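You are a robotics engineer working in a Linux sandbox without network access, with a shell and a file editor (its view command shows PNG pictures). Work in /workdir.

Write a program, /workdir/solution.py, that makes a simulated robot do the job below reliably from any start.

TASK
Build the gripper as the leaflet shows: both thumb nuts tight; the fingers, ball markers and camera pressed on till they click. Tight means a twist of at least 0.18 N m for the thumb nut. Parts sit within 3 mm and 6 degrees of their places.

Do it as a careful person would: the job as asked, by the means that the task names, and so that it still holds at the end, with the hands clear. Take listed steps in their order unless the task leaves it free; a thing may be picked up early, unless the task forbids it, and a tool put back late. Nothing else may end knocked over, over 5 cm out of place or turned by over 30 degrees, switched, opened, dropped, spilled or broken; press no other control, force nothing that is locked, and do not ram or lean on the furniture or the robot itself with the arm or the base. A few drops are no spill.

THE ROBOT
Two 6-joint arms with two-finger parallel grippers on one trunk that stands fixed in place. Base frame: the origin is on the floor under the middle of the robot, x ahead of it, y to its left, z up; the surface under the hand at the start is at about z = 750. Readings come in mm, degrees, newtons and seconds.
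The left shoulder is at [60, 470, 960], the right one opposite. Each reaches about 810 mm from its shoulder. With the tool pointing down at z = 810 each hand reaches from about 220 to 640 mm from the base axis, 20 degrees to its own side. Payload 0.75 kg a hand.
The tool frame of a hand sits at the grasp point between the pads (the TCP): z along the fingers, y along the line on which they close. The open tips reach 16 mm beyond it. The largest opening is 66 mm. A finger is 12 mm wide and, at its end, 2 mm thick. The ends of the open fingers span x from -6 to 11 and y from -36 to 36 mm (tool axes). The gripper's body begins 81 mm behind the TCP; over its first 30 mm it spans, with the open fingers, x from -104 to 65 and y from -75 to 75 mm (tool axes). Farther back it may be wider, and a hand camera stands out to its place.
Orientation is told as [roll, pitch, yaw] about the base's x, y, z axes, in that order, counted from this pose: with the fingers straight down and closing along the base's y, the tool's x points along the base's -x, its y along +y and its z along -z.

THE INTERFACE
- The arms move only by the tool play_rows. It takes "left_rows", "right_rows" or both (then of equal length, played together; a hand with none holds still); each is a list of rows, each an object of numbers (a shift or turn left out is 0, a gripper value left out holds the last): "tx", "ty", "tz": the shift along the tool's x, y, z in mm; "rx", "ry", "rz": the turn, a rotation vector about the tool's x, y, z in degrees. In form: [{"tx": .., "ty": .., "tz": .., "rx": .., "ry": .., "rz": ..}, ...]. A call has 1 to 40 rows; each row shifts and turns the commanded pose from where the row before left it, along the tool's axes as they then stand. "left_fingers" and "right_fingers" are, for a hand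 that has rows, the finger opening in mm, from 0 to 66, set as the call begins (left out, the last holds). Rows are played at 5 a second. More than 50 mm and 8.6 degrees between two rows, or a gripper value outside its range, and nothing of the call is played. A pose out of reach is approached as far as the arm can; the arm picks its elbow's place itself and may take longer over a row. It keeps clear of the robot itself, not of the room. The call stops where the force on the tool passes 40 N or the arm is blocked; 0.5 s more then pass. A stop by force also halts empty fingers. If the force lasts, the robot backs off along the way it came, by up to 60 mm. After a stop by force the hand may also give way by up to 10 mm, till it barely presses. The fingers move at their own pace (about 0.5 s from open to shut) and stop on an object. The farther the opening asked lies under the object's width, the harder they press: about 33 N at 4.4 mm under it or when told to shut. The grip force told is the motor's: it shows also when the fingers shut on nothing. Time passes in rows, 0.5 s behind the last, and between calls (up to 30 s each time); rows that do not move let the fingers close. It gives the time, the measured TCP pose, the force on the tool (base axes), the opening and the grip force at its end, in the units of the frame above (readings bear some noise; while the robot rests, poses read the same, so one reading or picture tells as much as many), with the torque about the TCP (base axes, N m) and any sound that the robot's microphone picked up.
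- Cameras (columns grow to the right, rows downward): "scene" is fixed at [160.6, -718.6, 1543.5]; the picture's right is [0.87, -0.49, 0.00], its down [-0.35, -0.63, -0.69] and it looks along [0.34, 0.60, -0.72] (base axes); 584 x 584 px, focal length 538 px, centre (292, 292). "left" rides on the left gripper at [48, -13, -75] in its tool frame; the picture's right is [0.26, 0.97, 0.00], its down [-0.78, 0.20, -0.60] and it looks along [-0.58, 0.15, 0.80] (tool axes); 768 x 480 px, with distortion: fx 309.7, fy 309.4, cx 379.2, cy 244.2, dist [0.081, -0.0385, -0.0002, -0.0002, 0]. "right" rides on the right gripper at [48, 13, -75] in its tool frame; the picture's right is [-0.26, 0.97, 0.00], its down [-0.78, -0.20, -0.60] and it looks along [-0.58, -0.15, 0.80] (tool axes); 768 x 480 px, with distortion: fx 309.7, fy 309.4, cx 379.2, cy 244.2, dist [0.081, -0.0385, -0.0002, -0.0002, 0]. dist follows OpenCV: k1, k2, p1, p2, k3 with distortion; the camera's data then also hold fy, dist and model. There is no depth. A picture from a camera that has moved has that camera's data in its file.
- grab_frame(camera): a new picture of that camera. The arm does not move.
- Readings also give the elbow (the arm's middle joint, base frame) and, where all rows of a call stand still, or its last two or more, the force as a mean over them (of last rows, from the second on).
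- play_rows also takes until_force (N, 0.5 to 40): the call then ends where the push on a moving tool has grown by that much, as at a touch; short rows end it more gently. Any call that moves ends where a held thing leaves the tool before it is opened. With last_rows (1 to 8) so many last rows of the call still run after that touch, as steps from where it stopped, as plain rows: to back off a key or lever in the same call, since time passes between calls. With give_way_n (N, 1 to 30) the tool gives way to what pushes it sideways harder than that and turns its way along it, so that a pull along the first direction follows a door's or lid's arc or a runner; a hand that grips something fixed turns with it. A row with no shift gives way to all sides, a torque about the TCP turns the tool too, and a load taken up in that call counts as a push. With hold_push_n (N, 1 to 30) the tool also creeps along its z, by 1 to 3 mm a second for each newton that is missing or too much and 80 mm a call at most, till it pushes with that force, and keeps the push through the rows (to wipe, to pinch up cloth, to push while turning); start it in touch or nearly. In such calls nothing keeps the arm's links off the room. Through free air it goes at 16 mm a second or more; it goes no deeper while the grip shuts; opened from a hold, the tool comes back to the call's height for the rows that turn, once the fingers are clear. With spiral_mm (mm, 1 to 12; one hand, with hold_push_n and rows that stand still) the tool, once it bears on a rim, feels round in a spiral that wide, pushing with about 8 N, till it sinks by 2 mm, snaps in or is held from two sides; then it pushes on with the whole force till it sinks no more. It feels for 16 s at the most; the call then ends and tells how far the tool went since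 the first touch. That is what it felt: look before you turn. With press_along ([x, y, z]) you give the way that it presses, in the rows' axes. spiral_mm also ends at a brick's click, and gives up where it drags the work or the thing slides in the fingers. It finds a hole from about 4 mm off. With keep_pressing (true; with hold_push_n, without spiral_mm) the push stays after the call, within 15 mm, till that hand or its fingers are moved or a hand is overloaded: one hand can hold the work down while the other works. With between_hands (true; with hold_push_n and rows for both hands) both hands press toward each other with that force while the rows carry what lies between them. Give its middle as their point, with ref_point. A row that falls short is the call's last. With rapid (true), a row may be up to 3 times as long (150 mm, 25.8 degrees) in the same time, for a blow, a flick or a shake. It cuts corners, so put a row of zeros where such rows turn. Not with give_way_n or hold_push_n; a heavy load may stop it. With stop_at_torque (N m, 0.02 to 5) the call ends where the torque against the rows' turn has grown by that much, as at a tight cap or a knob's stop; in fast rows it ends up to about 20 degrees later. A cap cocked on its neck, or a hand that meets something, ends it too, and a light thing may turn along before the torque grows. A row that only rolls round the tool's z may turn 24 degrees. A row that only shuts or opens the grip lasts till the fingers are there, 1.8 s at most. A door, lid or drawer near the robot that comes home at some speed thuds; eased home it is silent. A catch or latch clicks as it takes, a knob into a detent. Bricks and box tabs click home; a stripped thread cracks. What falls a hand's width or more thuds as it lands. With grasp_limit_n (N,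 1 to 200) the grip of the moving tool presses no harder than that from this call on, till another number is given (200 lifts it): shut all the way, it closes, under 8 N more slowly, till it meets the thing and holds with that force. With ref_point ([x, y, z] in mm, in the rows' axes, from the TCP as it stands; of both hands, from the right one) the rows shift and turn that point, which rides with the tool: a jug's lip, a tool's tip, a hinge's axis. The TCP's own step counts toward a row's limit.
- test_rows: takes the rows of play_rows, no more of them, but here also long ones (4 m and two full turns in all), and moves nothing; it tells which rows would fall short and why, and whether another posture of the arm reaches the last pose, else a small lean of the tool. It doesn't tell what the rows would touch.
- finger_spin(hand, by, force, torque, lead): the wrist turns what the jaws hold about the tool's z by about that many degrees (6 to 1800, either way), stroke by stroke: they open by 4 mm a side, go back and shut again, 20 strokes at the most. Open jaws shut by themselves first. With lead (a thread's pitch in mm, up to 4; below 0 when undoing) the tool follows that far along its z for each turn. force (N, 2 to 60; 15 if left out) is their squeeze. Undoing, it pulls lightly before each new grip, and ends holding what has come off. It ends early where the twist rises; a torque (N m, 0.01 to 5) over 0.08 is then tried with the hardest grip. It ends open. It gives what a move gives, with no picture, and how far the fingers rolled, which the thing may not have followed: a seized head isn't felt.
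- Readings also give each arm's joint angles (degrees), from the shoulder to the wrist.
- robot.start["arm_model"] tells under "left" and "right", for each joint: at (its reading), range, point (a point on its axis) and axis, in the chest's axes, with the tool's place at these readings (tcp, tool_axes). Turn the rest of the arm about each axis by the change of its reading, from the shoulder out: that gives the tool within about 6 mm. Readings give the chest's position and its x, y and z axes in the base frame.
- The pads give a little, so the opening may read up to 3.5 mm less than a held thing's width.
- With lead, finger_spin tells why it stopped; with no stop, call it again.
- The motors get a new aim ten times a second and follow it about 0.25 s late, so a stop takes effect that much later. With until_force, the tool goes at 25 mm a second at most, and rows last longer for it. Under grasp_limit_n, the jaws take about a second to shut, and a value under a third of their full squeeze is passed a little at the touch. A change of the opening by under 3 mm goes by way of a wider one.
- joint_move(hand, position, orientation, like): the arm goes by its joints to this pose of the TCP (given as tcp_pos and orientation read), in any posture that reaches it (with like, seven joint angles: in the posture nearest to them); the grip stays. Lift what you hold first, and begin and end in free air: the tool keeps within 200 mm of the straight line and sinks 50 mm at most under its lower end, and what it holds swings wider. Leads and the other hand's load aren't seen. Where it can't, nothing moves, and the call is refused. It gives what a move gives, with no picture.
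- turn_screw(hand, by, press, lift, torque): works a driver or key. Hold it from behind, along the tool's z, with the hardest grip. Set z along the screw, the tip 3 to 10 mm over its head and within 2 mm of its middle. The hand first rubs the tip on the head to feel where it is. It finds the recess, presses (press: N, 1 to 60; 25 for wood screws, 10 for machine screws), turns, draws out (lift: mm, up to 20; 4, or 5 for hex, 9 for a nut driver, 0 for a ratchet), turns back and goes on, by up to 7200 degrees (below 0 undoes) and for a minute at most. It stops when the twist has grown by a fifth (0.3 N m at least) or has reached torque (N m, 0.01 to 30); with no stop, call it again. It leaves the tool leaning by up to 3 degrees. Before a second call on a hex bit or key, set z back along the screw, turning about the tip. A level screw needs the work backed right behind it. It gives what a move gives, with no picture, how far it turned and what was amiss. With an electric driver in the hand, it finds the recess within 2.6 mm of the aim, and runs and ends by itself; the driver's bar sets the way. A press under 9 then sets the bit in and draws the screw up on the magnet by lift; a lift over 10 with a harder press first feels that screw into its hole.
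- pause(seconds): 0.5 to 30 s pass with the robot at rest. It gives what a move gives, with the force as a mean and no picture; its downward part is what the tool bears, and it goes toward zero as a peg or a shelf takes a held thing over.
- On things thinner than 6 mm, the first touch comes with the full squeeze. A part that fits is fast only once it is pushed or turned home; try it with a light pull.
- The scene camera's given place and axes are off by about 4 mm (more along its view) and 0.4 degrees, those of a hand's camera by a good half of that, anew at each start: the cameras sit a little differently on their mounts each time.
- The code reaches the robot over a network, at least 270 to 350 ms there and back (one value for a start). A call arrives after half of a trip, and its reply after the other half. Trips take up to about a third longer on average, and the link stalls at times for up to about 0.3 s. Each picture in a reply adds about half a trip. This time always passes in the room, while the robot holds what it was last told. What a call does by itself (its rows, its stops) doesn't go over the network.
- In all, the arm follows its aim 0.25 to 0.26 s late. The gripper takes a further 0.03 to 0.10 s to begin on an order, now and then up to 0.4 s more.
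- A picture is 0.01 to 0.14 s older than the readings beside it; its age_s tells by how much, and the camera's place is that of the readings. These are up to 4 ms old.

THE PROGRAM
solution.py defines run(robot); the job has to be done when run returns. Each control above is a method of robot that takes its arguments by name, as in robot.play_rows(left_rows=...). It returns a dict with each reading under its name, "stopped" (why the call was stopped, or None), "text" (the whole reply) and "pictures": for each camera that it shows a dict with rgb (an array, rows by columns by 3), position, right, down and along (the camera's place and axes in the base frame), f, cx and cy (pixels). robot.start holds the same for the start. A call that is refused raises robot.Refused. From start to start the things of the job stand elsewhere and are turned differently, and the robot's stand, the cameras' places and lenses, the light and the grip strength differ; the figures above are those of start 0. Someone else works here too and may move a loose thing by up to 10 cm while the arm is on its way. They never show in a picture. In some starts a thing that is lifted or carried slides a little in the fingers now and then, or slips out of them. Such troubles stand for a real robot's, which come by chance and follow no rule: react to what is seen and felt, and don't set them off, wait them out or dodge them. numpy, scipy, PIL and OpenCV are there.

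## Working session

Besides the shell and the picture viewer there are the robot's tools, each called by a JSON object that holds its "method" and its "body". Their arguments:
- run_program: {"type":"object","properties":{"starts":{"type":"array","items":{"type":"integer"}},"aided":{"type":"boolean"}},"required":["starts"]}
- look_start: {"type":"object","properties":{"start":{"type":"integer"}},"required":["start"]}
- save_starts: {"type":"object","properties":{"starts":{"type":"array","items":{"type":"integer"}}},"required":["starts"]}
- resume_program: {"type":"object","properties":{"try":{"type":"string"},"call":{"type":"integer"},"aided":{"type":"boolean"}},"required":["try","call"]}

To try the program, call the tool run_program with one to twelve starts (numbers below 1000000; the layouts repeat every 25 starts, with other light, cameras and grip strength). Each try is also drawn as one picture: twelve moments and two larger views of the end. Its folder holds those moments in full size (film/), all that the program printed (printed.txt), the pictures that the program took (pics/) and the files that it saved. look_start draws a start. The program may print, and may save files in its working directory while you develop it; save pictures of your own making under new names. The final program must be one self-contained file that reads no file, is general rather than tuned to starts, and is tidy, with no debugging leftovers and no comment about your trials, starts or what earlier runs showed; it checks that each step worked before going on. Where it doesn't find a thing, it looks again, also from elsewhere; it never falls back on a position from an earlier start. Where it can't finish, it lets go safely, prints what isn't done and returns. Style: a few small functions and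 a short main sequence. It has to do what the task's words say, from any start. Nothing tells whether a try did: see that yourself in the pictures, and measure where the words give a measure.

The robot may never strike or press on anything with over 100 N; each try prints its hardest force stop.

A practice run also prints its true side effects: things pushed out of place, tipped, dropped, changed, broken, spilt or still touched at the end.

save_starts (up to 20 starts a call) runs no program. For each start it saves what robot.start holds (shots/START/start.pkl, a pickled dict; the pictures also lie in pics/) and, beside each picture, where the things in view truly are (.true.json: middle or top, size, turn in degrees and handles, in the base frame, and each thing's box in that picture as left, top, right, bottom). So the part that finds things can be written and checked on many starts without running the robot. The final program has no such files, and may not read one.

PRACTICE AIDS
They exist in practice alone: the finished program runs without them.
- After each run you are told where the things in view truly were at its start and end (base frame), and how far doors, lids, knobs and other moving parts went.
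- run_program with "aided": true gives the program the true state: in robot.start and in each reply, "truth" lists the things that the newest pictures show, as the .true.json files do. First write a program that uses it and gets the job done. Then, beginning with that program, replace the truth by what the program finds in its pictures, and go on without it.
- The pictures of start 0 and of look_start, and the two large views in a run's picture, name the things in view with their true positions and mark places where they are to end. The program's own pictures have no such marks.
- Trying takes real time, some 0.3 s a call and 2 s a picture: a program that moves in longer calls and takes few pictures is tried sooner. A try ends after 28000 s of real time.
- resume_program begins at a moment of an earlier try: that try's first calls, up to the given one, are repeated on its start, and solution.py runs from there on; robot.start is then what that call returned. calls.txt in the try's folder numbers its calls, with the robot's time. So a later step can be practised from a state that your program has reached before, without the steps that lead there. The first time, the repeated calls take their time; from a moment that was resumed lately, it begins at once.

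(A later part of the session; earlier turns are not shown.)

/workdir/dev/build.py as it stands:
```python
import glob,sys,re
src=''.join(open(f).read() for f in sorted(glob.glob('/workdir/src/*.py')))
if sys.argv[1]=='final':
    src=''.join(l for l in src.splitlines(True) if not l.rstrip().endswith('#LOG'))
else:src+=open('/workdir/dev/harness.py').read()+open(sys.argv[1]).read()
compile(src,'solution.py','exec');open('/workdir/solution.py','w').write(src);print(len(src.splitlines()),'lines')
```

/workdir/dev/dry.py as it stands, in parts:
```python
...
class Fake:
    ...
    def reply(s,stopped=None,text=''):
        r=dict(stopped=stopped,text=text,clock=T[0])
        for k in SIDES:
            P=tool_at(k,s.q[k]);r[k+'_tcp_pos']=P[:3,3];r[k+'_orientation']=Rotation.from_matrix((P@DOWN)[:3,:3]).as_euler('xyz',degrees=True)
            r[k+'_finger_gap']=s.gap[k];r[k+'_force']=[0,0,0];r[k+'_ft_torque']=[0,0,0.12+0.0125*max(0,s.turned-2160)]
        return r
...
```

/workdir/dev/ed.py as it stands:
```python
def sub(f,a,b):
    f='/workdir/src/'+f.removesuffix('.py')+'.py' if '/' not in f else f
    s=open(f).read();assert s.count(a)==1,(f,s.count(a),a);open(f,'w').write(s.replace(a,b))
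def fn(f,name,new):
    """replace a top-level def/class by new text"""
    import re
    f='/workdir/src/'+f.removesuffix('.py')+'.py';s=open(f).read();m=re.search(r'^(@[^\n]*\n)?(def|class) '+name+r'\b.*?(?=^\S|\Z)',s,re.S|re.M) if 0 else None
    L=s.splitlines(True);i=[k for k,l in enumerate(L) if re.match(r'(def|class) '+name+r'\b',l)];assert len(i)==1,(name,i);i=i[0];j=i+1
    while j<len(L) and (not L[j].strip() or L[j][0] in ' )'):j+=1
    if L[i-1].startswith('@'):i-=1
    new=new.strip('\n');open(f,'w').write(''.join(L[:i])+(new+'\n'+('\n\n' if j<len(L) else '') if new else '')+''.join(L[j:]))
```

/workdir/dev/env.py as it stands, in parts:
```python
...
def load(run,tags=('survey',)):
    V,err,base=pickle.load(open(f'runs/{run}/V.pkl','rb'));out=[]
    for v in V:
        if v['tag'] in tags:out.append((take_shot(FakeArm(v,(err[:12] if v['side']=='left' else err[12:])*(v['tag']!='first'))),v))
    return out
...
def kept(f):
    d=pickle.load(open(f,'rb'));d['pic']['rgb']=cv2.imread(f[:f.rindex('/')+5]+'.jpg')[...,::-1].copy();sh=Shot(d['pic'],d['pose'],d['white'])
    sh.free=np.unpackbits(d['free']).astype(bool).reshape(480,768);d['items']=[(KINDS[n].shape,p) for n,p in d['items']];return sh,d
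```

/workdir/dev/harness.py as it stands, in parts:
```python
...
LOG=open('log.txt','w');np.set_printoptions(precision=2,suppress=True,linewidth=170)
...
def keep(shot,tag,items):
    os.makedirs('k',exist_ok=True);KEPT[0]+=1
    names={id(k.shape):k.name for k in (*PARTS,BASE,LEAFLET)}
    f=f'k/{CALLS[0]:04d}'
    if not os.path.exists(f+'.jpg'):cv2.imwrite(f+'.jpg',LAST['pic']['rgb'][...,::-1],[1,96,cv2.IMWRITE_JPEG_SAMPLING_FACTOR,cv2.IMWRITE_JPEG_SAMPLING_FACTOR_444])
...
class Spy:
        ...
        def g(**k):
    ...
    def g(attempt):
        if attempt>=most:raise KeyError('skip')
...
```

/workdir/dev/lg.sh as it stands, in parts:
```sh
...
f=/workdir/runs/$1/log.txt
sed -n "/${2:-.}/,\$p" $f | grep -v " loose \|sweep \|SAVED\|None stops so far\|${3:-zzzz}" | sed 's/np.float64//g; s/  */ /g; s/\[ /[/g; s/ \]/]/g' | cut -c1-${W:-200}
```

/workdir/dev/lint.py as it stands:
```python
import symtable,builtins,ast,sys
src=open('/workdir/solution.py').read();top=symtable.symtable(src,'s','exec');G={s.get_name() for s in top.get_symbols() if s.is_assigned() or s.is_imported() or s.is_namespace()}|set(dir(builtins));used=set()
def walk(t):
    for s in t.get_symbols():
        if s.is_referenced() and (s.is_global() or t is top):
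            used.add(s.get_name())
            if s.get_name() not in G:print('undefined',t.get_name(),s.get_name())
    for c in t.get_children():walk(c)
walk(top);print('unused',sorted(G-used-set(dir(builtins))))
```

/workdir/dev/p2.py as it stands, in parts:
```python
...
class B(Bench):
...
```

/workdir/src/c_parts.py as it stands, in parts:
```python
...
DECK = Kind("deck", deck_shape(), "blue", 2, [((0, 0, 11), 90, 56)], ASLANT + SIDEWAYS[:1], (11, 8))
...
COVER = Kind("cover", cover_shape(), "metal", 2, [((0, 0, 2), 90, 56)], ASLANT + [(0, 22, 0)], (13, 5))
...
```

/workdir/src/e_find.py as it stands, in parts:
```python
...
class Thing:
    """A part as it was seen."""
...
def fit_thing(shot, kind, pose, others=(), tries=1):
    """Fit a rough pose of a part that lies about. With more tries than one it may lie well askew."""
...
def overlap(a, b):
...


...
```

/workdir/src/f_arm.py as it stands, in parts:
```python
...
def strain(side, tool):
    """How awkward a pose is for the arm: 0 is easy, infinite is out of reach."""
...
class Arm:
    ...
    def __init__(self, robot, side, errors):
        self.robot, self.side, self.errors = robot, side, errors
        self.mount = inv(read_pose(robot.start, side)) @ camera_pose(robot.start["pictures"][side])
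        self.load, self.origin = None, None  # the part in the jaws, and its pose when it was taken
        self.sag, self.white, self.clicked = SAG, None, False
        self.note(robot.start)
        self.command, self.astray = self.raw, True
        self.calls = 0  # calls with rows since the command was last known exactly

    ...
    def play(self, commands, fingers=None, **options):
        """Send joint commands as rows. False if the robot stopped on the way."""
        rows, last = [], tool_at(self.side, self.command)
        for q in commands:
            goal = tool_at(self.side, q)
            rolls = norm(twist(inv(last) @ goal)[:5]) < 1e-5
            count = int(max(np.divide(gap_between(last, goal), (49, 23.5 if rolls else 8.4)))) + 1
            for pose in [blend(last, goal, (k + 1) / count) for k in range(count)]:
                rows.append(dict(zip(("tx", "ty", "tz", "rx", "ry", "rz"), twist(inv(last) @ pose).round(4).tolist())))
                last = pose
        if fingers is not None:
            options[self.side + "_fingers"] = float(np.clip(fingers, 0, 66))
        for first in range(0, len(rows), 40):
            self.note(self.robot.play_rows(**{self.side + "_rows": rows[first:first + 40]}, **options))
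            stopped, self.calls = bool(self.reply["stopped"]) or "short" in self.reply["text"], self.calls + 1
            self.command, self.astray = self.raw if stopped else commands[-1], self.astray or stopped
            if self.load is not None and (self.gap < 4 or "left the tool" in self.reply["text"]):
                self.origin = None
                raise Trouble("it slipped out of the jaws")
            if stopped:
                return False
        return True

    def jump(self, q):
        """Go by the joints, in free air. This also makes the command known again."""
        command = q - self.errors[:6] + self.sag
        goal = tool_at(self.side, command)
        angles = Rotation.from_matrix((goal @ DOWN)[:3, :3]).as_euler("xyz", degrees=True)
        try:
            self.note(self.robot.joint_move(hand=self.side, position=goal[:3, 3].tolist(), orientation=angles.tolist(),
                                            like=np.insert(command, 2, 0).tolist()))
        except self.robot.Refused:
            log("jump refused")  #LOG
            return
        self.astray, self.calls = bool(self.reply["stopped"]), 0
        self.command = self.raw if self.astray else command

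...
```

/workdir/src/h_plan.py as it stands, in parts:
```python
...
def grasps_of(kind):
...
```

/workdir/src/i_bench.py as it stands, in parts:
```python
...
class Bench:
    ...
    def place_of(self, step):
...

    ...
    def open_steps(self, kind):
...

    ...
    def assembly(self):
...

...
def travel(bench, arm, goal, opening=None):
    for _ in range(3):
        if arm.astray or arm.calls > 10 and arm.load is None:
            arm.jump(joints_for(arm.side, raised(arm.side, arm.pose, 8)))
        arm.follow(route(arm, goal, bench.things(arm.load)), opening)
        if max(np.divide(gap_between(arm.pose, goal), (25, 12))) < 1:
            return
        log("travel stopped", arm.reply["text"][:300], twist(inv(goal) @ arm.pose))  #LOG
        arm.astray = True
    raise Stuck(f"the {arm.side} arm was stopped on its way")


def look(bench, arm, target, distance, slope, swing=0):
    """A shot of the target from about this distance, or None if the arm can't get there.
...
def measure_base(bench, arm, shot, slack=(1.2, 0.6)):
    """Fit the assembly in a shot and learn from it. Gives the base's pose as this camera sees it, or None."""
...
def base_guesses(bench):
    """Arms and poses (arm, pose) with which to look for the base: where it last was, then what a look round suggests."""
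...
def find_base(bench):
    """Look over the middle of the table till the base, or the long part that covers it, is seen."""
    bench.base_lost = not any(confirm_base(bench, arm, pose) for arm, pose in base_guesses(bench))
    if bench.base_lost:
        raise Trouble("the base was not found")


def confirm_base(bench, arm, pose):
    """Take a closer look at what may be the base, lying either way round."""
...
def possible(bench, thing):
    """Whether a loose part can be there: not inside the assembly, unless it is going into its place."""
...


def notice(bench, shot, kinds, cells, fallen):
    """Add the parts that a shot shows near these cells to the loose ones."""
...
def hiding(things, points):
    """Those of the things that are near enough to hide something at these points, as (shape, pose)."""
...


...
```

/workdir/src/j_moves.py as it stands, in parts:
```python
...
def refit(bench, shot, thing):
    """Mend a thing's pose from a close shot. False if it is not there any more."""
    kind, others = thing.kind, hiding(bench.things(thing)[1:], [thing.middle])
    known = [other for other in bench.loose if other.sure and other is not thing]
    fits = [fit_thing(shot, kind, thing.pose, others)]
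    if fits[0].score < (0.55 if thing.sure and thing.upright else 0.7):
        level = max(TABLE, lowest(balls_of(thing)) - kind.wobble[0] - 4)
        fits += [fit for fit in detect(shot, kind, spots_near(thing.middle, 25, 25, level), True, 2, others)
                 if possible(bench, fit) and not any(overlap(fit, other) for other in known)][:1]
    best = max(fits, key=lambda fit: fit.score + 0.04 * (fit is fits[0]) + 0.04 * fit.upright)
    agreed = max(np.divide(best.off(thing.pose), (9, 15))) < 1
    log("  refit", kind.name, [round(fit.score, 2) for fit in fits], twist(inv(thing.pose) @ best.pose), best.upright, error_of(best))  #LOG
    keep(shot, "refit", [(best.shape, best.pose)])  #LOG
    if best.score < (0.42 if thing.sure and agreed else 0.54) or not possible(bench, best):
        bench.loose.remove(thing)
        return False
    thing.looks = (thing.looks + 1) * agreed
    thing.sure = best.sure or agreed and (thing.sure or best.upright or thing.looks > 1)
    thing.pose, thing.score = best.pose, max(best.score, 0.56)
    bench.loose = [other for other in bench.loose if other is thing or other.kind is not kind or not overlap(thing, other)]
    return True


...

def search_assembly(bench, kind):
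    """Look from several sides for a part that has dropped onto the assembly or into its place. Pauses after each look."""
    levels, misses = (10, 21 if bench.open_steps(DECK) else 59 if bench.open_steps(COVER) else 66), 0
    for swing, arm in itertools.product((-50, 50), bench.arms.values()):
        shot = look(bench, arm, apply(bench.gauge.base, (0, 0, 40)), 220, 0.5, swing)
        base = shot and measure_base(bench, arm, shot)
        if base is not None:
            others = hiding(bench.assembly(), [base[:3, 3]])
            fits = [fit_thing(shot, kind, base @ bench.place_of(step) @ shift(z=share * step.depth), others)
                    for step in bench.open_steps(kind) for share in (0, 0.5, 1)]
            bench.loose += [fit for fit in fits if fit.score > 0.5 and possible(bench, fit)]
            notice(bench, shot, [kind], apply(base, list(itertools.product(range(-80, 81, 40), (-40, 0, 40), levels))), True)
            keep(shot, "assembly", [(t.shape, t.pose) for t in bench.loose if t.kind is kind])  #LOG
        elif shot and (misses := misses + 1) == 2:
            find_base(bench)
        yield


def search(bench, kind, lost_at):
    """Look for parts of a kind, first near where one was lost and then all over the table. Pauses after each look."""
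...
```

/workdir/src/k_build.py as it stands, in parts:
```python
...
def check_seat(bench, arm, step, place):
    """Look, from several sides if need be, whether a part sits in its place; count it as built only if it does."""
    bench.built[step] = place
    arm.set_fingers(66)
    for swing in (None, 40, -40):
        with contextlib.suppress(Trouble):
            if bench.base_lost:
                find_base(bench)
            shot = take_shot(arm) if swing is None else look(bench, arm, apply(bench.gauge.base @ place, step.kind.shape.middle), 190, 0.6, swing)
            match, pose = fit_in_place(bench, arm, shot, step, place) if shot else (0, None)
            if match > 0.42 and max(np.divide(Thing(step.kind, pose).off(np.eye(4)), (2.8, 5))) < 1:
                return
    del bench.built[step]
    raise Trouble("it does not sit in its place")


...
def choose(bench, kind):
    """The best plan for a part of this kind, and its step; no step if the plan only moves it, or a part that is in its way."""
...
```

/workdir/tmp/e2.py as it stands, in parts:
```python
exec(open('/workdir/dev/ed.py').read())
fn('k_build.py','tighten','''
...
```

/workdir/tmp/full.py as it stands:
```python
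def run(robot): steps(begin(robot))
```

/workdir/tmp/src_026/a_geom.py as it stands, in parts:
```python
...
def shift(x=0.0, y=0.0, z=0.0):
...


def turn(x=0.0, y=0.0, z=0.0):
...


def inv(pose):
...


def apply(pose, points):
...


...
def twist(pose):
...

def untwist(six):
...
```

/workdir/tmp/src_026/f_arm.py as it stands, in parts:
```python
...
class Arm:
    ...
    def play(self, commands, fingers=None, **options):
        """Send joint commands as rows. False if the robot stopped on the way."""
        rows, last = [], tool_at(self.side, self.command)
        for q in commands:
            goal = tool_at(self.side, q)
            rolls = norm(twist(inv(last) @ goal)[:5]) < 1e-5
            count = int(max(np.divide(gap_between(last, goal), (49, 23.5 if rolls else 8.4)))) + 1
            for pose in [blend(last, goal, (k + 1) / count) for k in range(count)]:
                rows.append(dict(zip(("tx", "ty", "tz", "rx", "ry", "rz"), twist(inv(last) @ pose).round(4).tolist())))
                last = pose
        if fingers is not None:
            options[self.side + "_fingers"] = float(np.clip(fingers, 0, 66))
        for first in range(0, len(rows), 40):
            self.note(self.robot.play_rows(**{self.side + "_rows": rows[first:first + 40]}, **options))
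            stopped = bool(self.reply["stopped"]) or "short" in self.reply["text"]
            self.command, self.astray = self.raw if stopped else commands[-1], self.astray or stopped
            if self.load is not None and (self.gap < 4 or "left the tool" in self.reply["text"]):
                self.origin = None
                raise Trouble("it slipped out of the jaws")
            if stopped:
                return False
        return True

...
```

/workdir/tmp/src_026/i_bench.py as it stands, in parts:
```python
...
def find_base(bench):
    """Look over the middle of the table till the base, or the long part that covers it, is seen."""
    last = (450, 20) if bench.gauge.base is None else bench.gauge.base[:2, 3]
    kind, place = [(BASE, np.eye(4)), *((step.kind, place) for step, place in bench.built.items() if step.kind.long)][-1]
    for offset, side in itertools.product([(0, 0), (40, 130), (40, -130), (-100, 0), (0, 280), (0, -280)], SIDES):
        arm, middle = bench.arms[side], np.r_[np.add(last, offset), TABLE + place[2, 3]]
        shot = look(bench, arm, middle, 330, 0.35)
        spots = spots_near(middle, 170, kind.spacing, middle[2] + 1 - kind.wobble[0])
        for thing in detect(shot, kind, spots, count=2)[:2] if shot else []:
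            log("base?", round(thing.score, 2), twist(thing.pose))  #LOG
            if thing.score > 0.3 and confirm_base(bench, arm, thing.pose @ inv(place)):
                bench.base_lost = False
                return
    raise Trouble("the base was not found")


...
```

View /workdir/tmp/a.png

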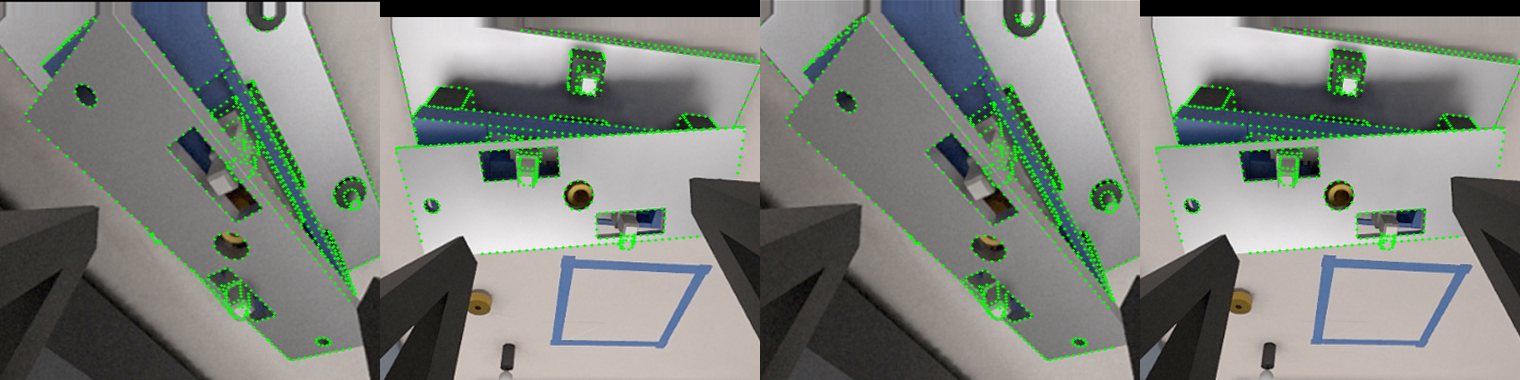

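```bash
cd /workdir; cat > tmp/e.py <<'E'
exec(open('/workdir/dev/ed.py').read())
fn('j_moves','search_assembly','''
def search_assembly(bench, kind):
    """Look from several sides for a part that has dropped onto the assembly or into its place. Pauses after each look."""
    levels, misses = (10, 21 if bench.open_steps(DECK) else 59 if bench.open_steps(COVER) else 66), 0
    for swing, arm in itertools.product((-50, 50), bench.arms.values()):
        shot = look(bench, arm, apply(bench.gauge.base, (0, 0, 40)), 220, 0.5, swing)
        base = shot and measure_base(bench, arm, shot)
        if shot and (base is not None or kind.long):  # a long part may hide the base
            base = bench.gauge.base if base is None else base
            others = hiding(bench.assembly(), [base[:3, 3]])
            fits = [fit_thing(shot, kind, base @ bench.place_of(step) @ shift(z=share * step.depth), others, 20 if kind.long else 1)
                    for step in bench.open_steps(kind) for share in (0, 0.5, 1)]
            bench.loose += [fit for fit in fits if fit.score > 0.5 and possible(bench, fit)]
            notice(bench, shot, [kind], apply(base, list(itertools.product(range(-80, 81, 40), (-40, 0, 40), levels))), True)
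            keep(shot, "assembly", [(t.shape, t.pose) for t in bench.loose if t.kind is kind])  #LOG
        elif shot and (misses := misses + 1) == 2:
            find_base(bench)
        yield
''')
sub('j_moves','''                 if possible(bench, fit) and not any(overlap(fit, other) for other in known)][:1]
''','''                 if possible(bench, fit) and not any(overlap(fit, other) for other in known)][:1]
        fits += [fit_thing(shot, kind, fit.pose, others, 20) for fit in fits if kind.long]
''')
sub('i_bench','''    bench.base_lost = not any(confirm_base(bench, arm, pose) for arm, pose in base_guesses(bench))
    if bench.base_lost:
''','''    bench.base_lost = False
    if not any(confirm_base(bench, arm, pose) for arm, pose in base_guesses(bench)):
''')
sub('k_build','''            if bench.base_lost:
                find_base(bench)
''','''            if bench.base_lost and not step.kind.long:
                find_base(bench)
''')
sub('k_build','''    del bench.built[step]
''','''    del bench.built[step]
    bench.base_lost = False  # the search for the part looks at the base anyway
''')
E
python tmp/e.py; cat dev/p2.py; grep -n "def save" -A22 dev/harness.py
```

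```text
exec(open('/workdir/dev/env.py').read())
OUT=[]
log=lambda *a:OUT.append(a[1]) if a[0]=='plans' else 0
locate=lambda b,k:b.likeliest(k)
class B(Bench):
        d=pickle.load(open(path,'rb'));s.gauge=Gauge();s.gauge.__dict__.update(d['gauge']);th=lambda t:t and Thing(KINDS[t[0]],t[1],t[2])
        s.leaflet=th(d['leaflet']);s.loose=[th(t) for t in d['loose']];s.lost_at=None;s.moves=0;s.built={STEPS[i]:p for i,p in d['built']}
        s.arms={k:type('A',(),dict(side=k)) for k in SIDES}
for r in sys.argv[1:]:
    b=B(r);base=Thing(BASE,b.gauge.base);t0=time.time()
    path=plan_slide(base.pose,b.things(base),0);print(r,end=' ')
    if path:
        p=plan_carry(base,[(0,path[-1])],b.things(base),30,40,path[::2]);print(p and(p.side,p.grasp.pitch,round(p.cost,1)),twist(path[-1])[[0,1,5]].round(),end=': ');b.gauge.base=path[-1]
    for s in STEPS[len(b.built):]:
        t0=time.time();print(s.kind.name[-6:],end=' ')
        for _ in range(4):
            try:p,d=choose(b,s.kind)
            except Trouble:print('NONE',[t.middle.round().tolist() for t in locate(b,s.kind)],end='');b.built[b.open_steps(s.kind)[0]]=b.place_of(s);break
            b.loose.remove(p.thing);print(f"{p.side[0]}{p.grasp.pitch}/{p.cost:.0f}{'' if d else '>%d,%d '%tuple(p.goal[:2,3])}",end='')
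            if d:b.built[d]=inv(b.gauge.base)@p.goal;b.moves=0;break
            b.loose.append(Thing(s.kind,p.goal,.9));b.moves+=1
        print(f' ({time.time()-t0:.0f}s)' if time.time()-t0>4 else '',end=' | ')
    print(flush=True)
31:def save(bench,tag):
32-    th=lambda t:t and (t.kind.name,t.pose,max(t.score,.67*t.sure))
33-    pickle.dump(dict(calls=CALLS[0],gauge=bench.gauge.__dict__,leaflet=th(bench.leaflet),loose=[th(t) for t in bench.loose],built=[(STEPS.index(s),p) for s,p in bench.built.items()],
34-        arms={s:dict(sag=a.sag,origin=a.origin,mount=a.mount,white=a.white,command=a.command,astray=a.astray,load=th(a.load)) for s,a in bench.arms.items()}),open(f'state_{tag}.pkl','wb'))
35-    log('SAVED',tag,'cpu',round(time.process_time()))
36-def restore(robot,path):
37-    d=pickle.load(open(path,'rb'));b=Bench.__new__(Bench);b.robot=robot;b.gauge=Gauge();b.gauge.__dict__.update(d['gauge']);CALLS[0]=d['calls']
38-    th=lambda t:t and Thing(KINDS[t[0]],t[1],t[2])
39-    b.leaflet=th(d['leaflet']);b.loose=[th(t) for t in d['loose']];b.built={STEPS[i]:p for i,p in d['built']};b.lost_at=None;b.moves=0;b.base_lost=False;b.arms={}
40-    for s,v in d['arms'].items():
41-        a=Arm.__new__(Arm);a.robot,a.side,a.errors=robot,s,b.gauge.errors[b.gauge.share(s)];a.clicked=False;a.sag=SAG;a.origin=None;a.__dict__.update(v);a.load=th(v['load']);a.note(robot.start);b.arms[s]=a
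42-    return b
43-def report(bench):
44-    for t in sorted(bench.loose,key=lambda t:(t.kind.name,-t.score)):
45-        tt=[x for n,k in NAMES.items() if k is t.kind for x in TRUTH.get(n,[])]
46-        d=min([norm(np.array(x['centre'])-t.middle) for x in tt],default=-1)
47-        log('  loose',t.kind.name,round(t.score,2),t.middle.round(),round(heading(t.pose[:3,0])),'up' if t.upright else 'FALLEN','err',round(d,1))
48-def mark(bench,tag):save(bench,f'{len(bench.built)}{tag}')
49-def truth_of(step,place):
50-    T=LAST.get('truth') or [];B=[t for t in T if t['name']=='gripper base'];P=[t for t in T if NAMES.get(t['name']) is step.kind]
51-    if not(B and P):return ''
52-    S=true_pose(B[0])@place;t=min(P,key=lambda t:norm(true_pose(t)[:3,3]-S[:3,3]));d=twist(inv(S)@true_pose(t))
53-    return f"TRUE {d[:3].round(1)} yaw {wrap(d[5],360/step.kind.turns) if step.kind.turns else 0:.0f} tilt {t.get('tilt')}"
```

```bash
cd /workdir; cat > tmp/t.py <<'E'
import sys
args=sys.argv[1:];sys.argv=sys.argv[:1]
exec(open('/workdir/dev/p2.py').read())
print([(g.pitch,round(g.cost,1),g.opening,round(apply(g.tool,(1.5,0,16))[2],1)) for g in grasps_of(COVER) if abs(g.pitch)<=10 and g.opening==66])
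def show(b,tag):
    t0=time.time()
    try:
        p,d=choose(b,COVER);print(tag,p.side,p.grasp.pitch,'tips',round(apply(p.grasp.tool,(1.5,0,16))[2],1),round(p.cost,1),'direct' if d else 'aside',round(time.time()-t0,1))
    except Trouble as e:print(tag,e)
for r in (201,203,205,207,211,216,223):
    b=B(f'runs/026_start{r}/state_after5.pkl');show(b,r)
pose,items=pickle.load(open('tmp/cov.pkl','rb'))
for tag,P in (('askew',b.gauge.base@inv(items[0])@pose),('table',shift(445,99,750)@turn(z=-90)),('on posts',b.gauge.base@shift(2,3,75.5)),('half',b.gauge.base@shift(0,0,66)@turn(y=3)),('ribs',None)):
    if P is None:continue
    b.loose=[t for t in b.loose if t.kind is not COVER]+[Thing(COVER,P,.9)];show(b,tag)
E
python tmp/t.py; for r in 201 203 206 211 212 223; do echo == $r; grep -B9 TROUBLE runs/026_start$r/log.txt | grep -v "sweep\|loose\|settle\|base?\|stops so far" | sed 's/np.float64//g; s/  */ /g; s/\[ /[/g; s/ \]/]/g' | cut -c1-170 | head -34; done
```

```text
[(-10, 0.0, 66, np.float64(-5.9)), (-10, 1.0, 66, np.float64(-3.4)), (-10, 2.0, 66, np.float64(-1.0)), (-10, 2.8, 66, np.float64(1.0)), (0, 0.0, 66, np.float64(-6.0)), (0, 1.0, 66, np.float64(-3.5)), (0, 2.0, 66, np.float64(-1.0)), (0, 2.8, 66, np.float64(1.0)), (10, 0.0, 66, np.float64(-5.9)), (10, 1.0, 66, np.float64(-3.4)), (10, 2.0, 66, np.float64(-1.0)), (10, 2.8, 66, np.float64(1.0))]
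201 left 0 tips -6.0 2.5 direct 0.1
203 left 0 tips -6.0 2.5 direct 0.0
205 left 0 tips -3.5 3.1 direct 0.1
207 left 0 tips -6.0 2.0 direct 0.0
211 left 0 tips -6.0 2.2 direct 0.1
216 left 0 tips -6.0 2.4 direct 0.0
223 left 0 tips -6.0 2.2 direct 0.0
askew right 0 tips -6.0 6.5 direct 0.9
table left 0 tips -1.0 4.1 direct 0.1
on posts right 0 tips -6.0 2.0 direct 0.1
half right 0 tips -6.0 3.2 direct 0.4
== 201
85|259 SAVED survey cpu 48
85|259 slide [517.42 4.14 -84.86 464.08 103.76 -166.16 303.2 14.6 -113.16 283.57 -39.2 -85.71] [0. 6.94 0. 0. 0. 0.45 2.72 1.62 1.62 0.56 0. 0.26]
85|259 base plan ('left', -30, 35.4, (8.0), array([283.57, -39.2 , 750.71, 0. , 0. , -85.71]))
87|269 base left 0.8 [0.3 -0.24 0.89 -0.1 -0.05 -0.04] 1.7
89|274 creep 2.83 [2.86 -1.72 0.72 -0.1 -0.05 0.12]
90|276 creep 0.37 [0.42 0.39 0.49 0.01 0.08 0.45]
91|276 base left 0.79 [-0.21 -0.04 -0.05 -0.09 0.02 -0.02] 0.2
93|282 at grasp [0.01 -0.54 -0.79 0.15 0.04 0.05] gap 35.4 35.4
94|287 > play_rows stopped in row 22 (left hand): the held thing left the tool; the commanded pose is now the measured one stopped in row 22 (left hand): the held thing l
94|287 TROUBLE base it slipped out of the jaws
--
410|1023 stroke False 1897 [5.6 -3.94 17.01] 23.1 [-0.02, 0.11, -0.5]
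411|1024 tighten -137 0.52 0.09 23.0 [285.91 53.32 836.13]
412|1026 tighten -133 0.58 0.09 23.0 [285.7 53.43 836.13]
416|1032 base right 0.64 [1.11 -1.14 -0.55 0.01 0.17 0.76] 4.2
416|1032 seat thumb nut 0.78 [0.34 -0.39 4.27 -0.03 0.35 -0.] TRUE [-0.1 -0.1 5.5] yaw 0 tilt 0
419|1038 base right 0.62 [0.97 -0.39 1.09 0.11 0.16 -0.12] 3.8
419|1038 seat thumb nut 0.82 [-1.14 -0.46 4.07 -0.17 0.47 -0.01] TRUE [-0.1 -0.1 5.5] yaw 0 tilt 0
421|1047 base right 0.66 [-0.39 0.17 -0.09 -0.13 0.21 -0.24] 1.2
421|1047 seat thumb nut 0.83 [-0.6 0.28 3.59 0.04 0.43 0.01] TRUE [-0.1 -0.1 5.5] yaw 0 tilt 0
421|1047 TROUBLE thumb nut it does not sit in its place
--
left_tcp_pos: [244.2, 554.0, 1079.8]
left_orientation: [2.1, -0.4, -1.2]
left_force: [1.4, 0.9, 0.6]
left_ft_torque: [0.01, -0.01, -0.01]
left_finger_gap: 66.0
left_finger_force: 0.0
left_joint angles: [-22.8, -30.4, 0.0, 114.6, -1.8, 94.7, -24.1]
left_elbow: [-33.1, 431.0, 1249.0]
rig [-16.59 22.39 -3.05 1.33 1.19 -0.23]
524|1281 TROUBLE finger the right arm was stopped on its way
== 203
248|637 load pinion [0.68] [0.02 0. -0.06 0.03 0.18 -0.] gap 12.5
248|637 base right 0.73 [0.24 -0. -0.02 0.12 -0.01 -0.09] 0.3
248|637 height 2.0
252|643 base right 0.72 [-0.63 -0.56 -0.21 0.08 0.06 -0.13] 0.7
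252|643 seat pinion 0.62 [0.98 0.07 0.87 0.37 0.34 0.] TRUE [0. 0. 0.6] yaw 0 tilt 0
252|643 SAVED after3 cpu 65
252|643 ===== 4 rack wall 992
252|643 plans [((3.2), 5, 'right', -10, 11.5, 31.5, [630.0, -346.0, 772.0], np.True_), ((1.7), 5, 'right', 0, 11.5, 31.5, [469.0, -252.0, 773.0], np.True_)]
254|650 refit rack [(0.49), (0.57)] [-8.58 2.15 -6.49 0.4 0.05 -0.13] True off 7
254|650 TROUBLE rack it lies otherwise than it seemed
--
495|1228 tighten -43 0.04 0.14 20.5 [290.86 42.23 833.73]
496|1229 tighten -27 0.02 0.14 20.5 [295.7 41.22 833.66]
497|1230 tighten -11 -0.06 0.14 20.5 [299.65 39.51 833.64]
498|1231 tighten 5 -0.06 0.14 20.5 [303.38 36.86 833.57]
499|1233 tighten 21 -0.04 0.14 20.5 [305.96 33.35 833.57]
500|1234 tighten 37 -0.08 0.14 0.0 [313.76 29.82 833.9]
503|1238 base right 0.2 [-0.79 -0.37 -0.12 -0.36 0. -1.19] 6.0
503|1238 base right 0.26 [6.77 3.19 -0.14 0.08 -0.03 0.62] 15.4
503|1238 base right 0.63 [-7.7 5.22 -0.6 0.28 0.14 2.44] 4.5
503|1238 TROUBLE thumb nut it does not get tight
--
656|1566 base right 0.6 [-0.15 -0.05 0.28 0.17 0.09 -0.1] 1.1
656|1566 at [0.21 0.82 5.33 0.65 -0.01 0.31]
657|1568 > play_rows None heard: snap
657|1568 lowered [-0.07 0.79 1.39 0.02 -0.02 -0.32] [-0.8, -1.1, 9.8] True
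657|1568 height 1.4
659|1572 SAVED after12 cpu 97
659|1572 ===== 13 camera wall 2457
659|1572 plans [((2.2), 13, 'right', -10, 34, 54, [474.0, -159.0, 769.0], np.True_)]
661|1577 refit camera [(0.0), (0.85)] [29.68 -78.95 -3.08 -0.03 -0.29 -1.74] True off 8
661|1577 TROUBLE camera it lies otherwise than it seemed
== 206
396|996 base right 0.64 [-0.04 0.09 0.33 0.2 -0.12 0.11] 1.4
396|996 at [-0.87 -0.77 7.14 0.26 0.16 0.07]
397|1000 stroke True 2124 [-1.31 4.89 28.42] 24.0 [-0.26, 0.04, 0.18]
398|1005 back [0.68 2.36 0.14 2.26 -1.97 0.01]
399|1007 creep 0.2 [0.18 -0.09 -1.08 0.06 0.18 0.3]
400|1010 > play_rows stopped in row 11 (right hand): the held thing left the tool; the commanded pose is now the measured one stopped in row 11 (right hand): the held thi
400|1010 stroke False 1889 [2.11 -1.06 21.52] 0.0 [0.12, 0.02, -0.05]
401|1012 tighten -18 -0.04 0.14 0.0 [289.14 51.59 840.84]
404|1016 base right 0.67 [-0.75 -1.94 -0.8 0.09 0.01 -0.6] 5.0
404|1016 TROUBLE thumb nut it does not get tight
404|1016 plans [((2.0), 8, 'left', 0, 25, 45, [288.0, 51.0, 829.0], np.True_)]
408|1032 refit thumb nut [(0.04), (0.68)] [24.98 8.56 3.86 8.25 -124.47 -122.25] False off 8
408|1032 TROUBLE thumb nut it lies otherwise than it seemed
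== 211
633|1469 plans [((5.9), 11, 'right', -20, 16, 36, [587.0, -76.0, 778.0], np.True_)]
635|1478 refit ball marker [(0.84)] [1.64 -1.88 -1.34 0.06 -0.13 0.05] True off 6
637|1482 creep 1.88 [0.99 1.31 -1.44 0.11 -0.36 -0.4]
638|1484 creep 2.32 [1.85 1.12 -0.8 0.03 0.14 0.06]
639|1487 creep 3.66 [4.59 -0.38 2.23 -0.07 0.72 -0.12]
640|1487 refit ball marker [(0.82)] [0.48 0.33 -0.46 -0. -0.1 0.05] True off 6
641|1490 creep 3.79 [5.34 -1. 4.27 0.41 0.75 -0.05]
642|1492 creep 5.0 [6.6 0.24 3.86 -0.13 0.9 0.15]
644|1497 at grasp [9.67 -2.56 3.8 0.43 1.44 -0.15] gap 0.0 16
646|1500 TROUBLE ball marker the grasp missed
646|1500 plans [((7.7), 11, 'right', -30, 16, 36, [589.0, -78.0, 776.0], np.True_)]
648|1505 refit ball marker [(0.2), (0.87)] [9.78 3.7 8.73 31.91 108.63 109.03] False off 5
648|1505 TROUBLE ball marker it lies otherwise than it seemed
--
672|1587 creep 5.5 [0.96 -5.5 -2.07 0.36 0.18 1.21]
673|1589 creep 4.2 [-0.12 -3.55 -4.42 0.19 -0.08 0.36]
674|1592 creep 3.26 [0.26 -2.33 -5.13 0.24 -0.09 0.1]
675|1592 refit ball marker [(0.72)] [0.21 -0.36 -0.16 0.46 0.59 0.02] False off 3
676|1594 > play_rows None right hand out of reach, approached as far as the arm can: row 3 (row 3: the arm would meet the robot's body; short by 4.0 mm and 0.0 degrees)
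677|1595 > play_rows None right hand out of reach, approached as far as the arm can: row 1 (row 1: the arm would meet the robot's body; short by 12.0 mm and 0.0 degrees)
678|1596 > play_rows None right hand out of reach, approached as far as the arm can: row 2 (row 2: the arm would meet the robot's body; short by 4.0 mm and 0.0 degrees)
679|1598 at grasp [2.72 -6.33 -36.53 1.02 -0. 0.07] gap 0.0 16
680|1599 > play_rows None right hand out of reach, approached as far as the arm can: row 1 (row 1: the arm would meet the robot's body; short by 4.0 mm and 0.0 degrees)
681|1602 TROUBLE ball marker the grasp missed
== 212
337|786 seat cover 0.83 [0.02 -0.23 -0.37 0.44 0. 0.13] TRUE [0. 0. 0.] yaw 1 tilt 0
337|786 SAVED after6 cpu 74
337|786 ===== 7 thumb nut wall 1227
337|786 plans [((1.9), 7, 'right', 0, 25, 45, [573.0, -351.0, 759.0], np.True_), ((1.9), 7, 'right', 0, 25, 45, [464.0, -466.0, 760.0], np.True_)]
340|802 refit thumb nut [(0.75)] [0.27 -0.19 1.05 -0.02 0.09 -0.22] True off 4
342|806 creep 0.64 [0.38 -0.45 -3.45 -0.03 0.45 -0.12]
343|809 creep 0.85 [0.07 0.87 -0.51 0.16 0.04 0.08]
344|809 refit thumb nut [(0.78)] [0.12 -0.46 -0.18 0.06 0.01 0.83] True off 3
346|813 at grasp [0.35 2.59 2.57 -0.35 -0.06 -0.45] gap 9.0 25
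348|817 TROUBLE thumb nut the grasp missed
348|817 plans [((1.9), 7, 'right', 0, 25, 45, [573.0, -351.0, 759.0], np.True_), ((1.9), 7, 'right', 0, 25, 45, [464.0, -467.0, 761.0], np.True_)]
350|824 refit thumb nut [(0.08), (0.7)] [-10.46 14.99 -0.35 0.02 -0.2 -0.65] True off 5
350|824 TROUBLE thumb nut it lies otherwise than it seemed
350|824 plans [((1.9), 7, 'right', 0, 25, 45, [573.0, -351.0, 759.0], np.True_), ((1.9), 7, 'right', 0, 25, 45, [454.0, -452.0, 760.0], np.True_)]
352|828 refit thumb nut [(0.0), (0.76)] [29.06 -22.69 -0.35 -0.05 0.1 0.19] True off 5
352|828 TROUBLE thumb nut it lies otherwise than it seemed
--
411|980 SAVED after7 cpu 79
411|980 ===== 8 thumb nut wall 1525
411|980 plans [((2.4), 8, 'right', 0, 25, 45, [454.0, -452.0, 760.0], np.True_)]
413|987 refit thumb nut [(0.77)] [0.24 -1.31 -0.44 -0.01 -0.08 0.03] True off 4
415|991 creep 3.11 [-1.85 -2.45 -0.4 0.18 -0.11 -0.09]
416|994 creep 2.0 [1.15 -1.61 -0.22 0.18 0.17 0.31]
417|996 creep 1.08 [-0.44 -0.96 -0.61 0.08 -0.11 -0.2]
418|996 refit thumb nut [(0.67)] [-0.21 -0.45 -0.13 0.05 0.01 0.21] True off 3
420|1005 at grasp [-0.59 3.21 -1.51 -0.33 -0.03 0.06] gap 27.9 25
422|1009 TROUBLE thumb nut the grasp missed
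--
510|1215 > play_rows None heard: snap
510|1215 bear 5 0 [0.29 -0.49 0.37 -0.14 0.06 0.02] [1.1, 0.2, 9.2] True
510|1215 height 0.4
512|1219 SAVED after9 cpu 85
512|1219 ===== 10 finger wall 1885
512|1219 plans [((5.1), 10, 'right', -20, 19.4, 39.4, [676.0, -284.0, 780.0], np.True_)]
== 223
208|550 height -0.5
212|556 base left 0.71 [0.28 -0. -1.28 0.23 -0.33 0.13] 8.1
212|556 seat deck 0.8 [-0.25 0.04 -0.54 -0.49 -0.45 0.03] TRUE [0. 0. 0.] yaw 0 tilt 0
212|556 SAVED after2 cpu 64
212|556 ===== 3 pinion wall 792
212|556 plans [((0.1), 3, 'right', 0, 14, 34, [524.0, -508.0, 765.0], np.True_)]
215|569 refit pinion [(0.53), (0.57)] [-1.11 1.29 3.71 0.1 -0.09 -0.18] True off 14
217|574 creep 0.56 [-0.41 0.3 -1.84 -0.19 -0.33 -0.15]
218|574 refit pinion [(0.01)] [0.28 1.04 -0.35 0.01 -0.01 0.19] True off 82
218|574 TROUBLE pinion it is not where it was
--
332|830 creep 4.11 [1.3 -3.88 -0.32 0.15 -0.11 0.13]
333|832 creep 0.76 [0.68 -0.39 -0.2 0.03 -0.18 -0.08]
334|832 refit cover [(0.98)] [0.35 -0.93 -0.31 -0.2 -0.06 -0.] True off 16
336|836 at grasp [0.55 -0.98 0.48 0.24 0.36 -0.21] gap 55.7 56
338|838 load cover [0.87] [0.04 0.01 0.37 -0.22 -0.34 0.12] gap 55.7
340|845 load cover [0.21, 0.84] [-0.35 -0.03 7.35 -0.01 16.02 -0.1] gap 55.7
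340|845 base left 0.64 [0.38 -0.37 0.36 -0.08 -0.08 0.06] 1.1
340|845 line 3.84 [-7.19 -2.07 -1.1 0.05 16.14 -0.5]
341|847 > play_rows stopped in row 4 (left hand): the held thing left the tool; the commanded pose is now the measured one stopped in row 4 (left hand): the held thing le
341|847 TROUBLE cover it slipped out of the jaws
--
346|856 base left 0.35 [-1.31 -0.24 1.11 0.07 -0.01 -0.12] 3.5
349|871 base right 0.36 [-1.19 0.49 -0.44 0.65 0.38 0.01] 10.4
349|871 base right 0.35 [-1.13 0.52 -0.52 0.64 0.3 -0.04] 9.6
349|871 base right 0.36 [-1.14 0.5 -0.45 0.66 0.3 -0.02] 9.5
385|1029 TROUBLE cover the base was not found
388|1041 base left 0.36 [-0.96 0.02 0.62 0.01 0.15 -0.07] 2.1
388|1041 base left 0.36 [-0.93 0.01 0.54 0.04 0.13 -0.07] 1.5
388|1041 base left 0.36 [-0.95 0.04 0.41 0.07 0.13 -0.1] 1.0
391|1056 base right 0.35 [-0.54 0.22 -0.59 0.64 0.33 0.05] 10.2
391|1056 base right 0.35 [-0.48 0.25 -0.71 0.64 0.19 0.01] 9.5
391|1056 base right 0.35 [-0.54 0.25 -0.69 0.65 0.27 0.03] 10.0
427|1214 TROUBLE cover the base was not found
```

```bash
cd /workdir; cat > tmp/e.py <<'E'
exec(open('/workdir/dev/ed.py').read())
sub('f_arm','self.calls = 0  # calls with rows since the command was last known exactly','self.played = 0  # rows since the command was last known exactly; it wanders a little with each')
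sub('f_arm','''            stopped, self.calls = bool(self.reply["stopped"]) or "short" in self.reply["text"], self.calls + 1
''','''            stopped = bool(self.reply["stopped"]) or "short" in self.reply["text"]
''')
sub('f_arm','''        for first in range(0, len(rows), 40):
''','''        self.played += len(rows)
        for first in range(0, len(rows), 40):
''')
sub('f_arm','self.astray, self.calls = bool','self.astray, self.played = bool')
sub('i_bench','arm.calls > 10 and arm.load is None','arm.played > 150 and arm.load is None')
sub('/workdir/dev/harness.py','a.clicked=False;','a.clicked=False;a.played=0;')
E
python tmp/e.py; grep -n "CAP" dev/harness.py; sed -i 's/CAP=2200/CAP=2050/' dev/harness.py; python dev/build.py tmp/full.py; python dev/lint.py; timeout 200 python dev/dry.py runs/024_start3/state_survey.pkl 2>&1 | tail -8
```

```text
21:            if CLOCK[0]>CAP[0]:CAP[0]=1e9;raise TimeoutError('cap')
29:VERB=0;CAP=[2200]
2250 lines
unused ['START', 'mark', 'restore', 'run']
    ~~^^^^^^^^^^^^^^^^^^^^^^^^^^^^^^^^^^^^^^^^^^^^^^^^^^^^^^^^^^^
  File "src/i_bench.py", line 55, in go
    travel(bench, other, park_pose(other.side))
    ~~~~~~^^^^^^^^^^^^^^^^^^^^^^^^^^^^^^^^^^^^^
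  File "src/i_bench.py", line 61, in travel
    if arm.astray or arm.played > 150 and arm.load is None:
                     ^^^^^^^^^^
AttributeError: 'Arm' object has no attribute 'played'. Did you mean: 'play'?
```

```bash
cd /workdir; sed -i 's/CAP=\[2200\]/CAP=[2050]/' dev/harness.py; grep -n "clicked" dev/dry.py | cut -c1-200; sed -i 's/a.clicked=False/a.clicked=False;a.played=0/' dev/dry.py; grep -c played dev/dry.py;  timeout 200 python dev/dry.py runs/024_start3/state_survey.pkl 2>&1 | tail -8 | cut -c1-200
```

```text
48:        a=Arm.__new__(Arm);a.robot,a.side,a.errors=R,s,b.gauge.errors[b.gauge.share(s)];a.clicked=False;a.origin=None;a.__dict__.update(v);a.sag=SAG;a.note(R.start);b.arms[s]=a
1
38 motor 98 | driver board 146 | deck 194 | pinion 286 | rack 330 | rack 374 | cover 432 | thumb nut 595 | thumb nut 743 | finger 793 | finger 843 | ball marker 881 | ball marker 924 | camera 967 | Th
cpu 15.065374193
```

```bash
cd /workdir; cat > tmp/e.py <<'E'
exec(open('/workdir/dev/ed.py').read())
sub('i_bench','arm.played > 150 and arm.load is None','arm.played > 150 and arm.load is None and strain(arm.side, arm.pose) < 2')
E
python tmp/e.py; cat > tmp/t.py <<'E'
import sys
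exec(open('/workdir/dev/p2.py').read())
log=print
d=pickle.load(open(glob.glob('shots/*/start.pkl')[0],'rb'));print([j['range'] for j in d['arm_model']['right']['joints']] if 'joints' in d['arm_model']['right'] else d['arm_model']['right'])
b=B('runs/026_start216/state_after7.pkl')
sh,d=kept(glob.glob('runs/026_start216/k/0490_*_settle.pkl')[0])
class A:
    side='left';load=None
    def camera(s,change=np.zeros(12)):return sh.pose@untwist(change[6:])
look=lambda *a:sh
print(twist(b.gauge.base));print(confirm_base(b,A(),d['items'][0][1]),twist(b.gauge.base))
E
python tmp/t.py; python dev/build.py tmp/full.py;  timeout 200 python dev/dry.py runs/024_start3/state_survey.pkl 2>&1 | tail -2 | cut -c1-200
```

```text
{'at': [39.45, 2.89, 0.0, 94.42, 0.01, 83.74, 39.18], 'range': [[-175.0, 175.0], [-104.0, 70.0], [0.0, 0.0], [2.0, 178.0], [-175.0, 175.0], [-105.0, 126.0], [-175.0, 175.0]], 'point': [[60.0, -470.0, -48.0], [60.0, -470.0, 0.0], [60.0, -470.0, 0.0], [117.6, -422.6, 296.6], [270.8, -296.5, 271.2], [347.4, -233.5, 258.4], [345.9, -234.7, 153.7]], 'axis': [[0.0, 0.0, 1.0], [-0.6355, 0.7721, 0.0], [0.0, 0.0, 0.0], [-0.6355, 0.7721, 0.0], [0.7659, 0.6303, -0.1272], [-0.6354, 0.7722, 0.0002], [-0.0143, -0.0115, -0.9998]], 'slides': [False, False, False, False, False, False, False], 'tcp': [344.6, -235.8, 58.7], 'tool_axes': [[-0.9999, -0.004, 0.0135], [-0.0041, 0.9999, -0.0114], [-0.0135, -0.0115, -0.9998]]}
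[295.   -43.73 749.93  -0.02   0.05  88.04]
  way 0.67 0.9
  way 0.55 0.69
  settle left 0.68 [ 0.35 -0.33  0.01 -0.2   0.03  0.12]
True [320.58 -31.66 749.93  -0.01  -0.02 130.91]
2250 lines
38 motor 98 | driver board 146 | deck 194 | pinion 286 | rack 330 | rack 374 | cover 432 | thumb nut 595 | thumb nut 743 | finger 793 | finger 843 | ball marker 881 | ball marker 924 | camera 967 | Th
cpu 14.467015594
```

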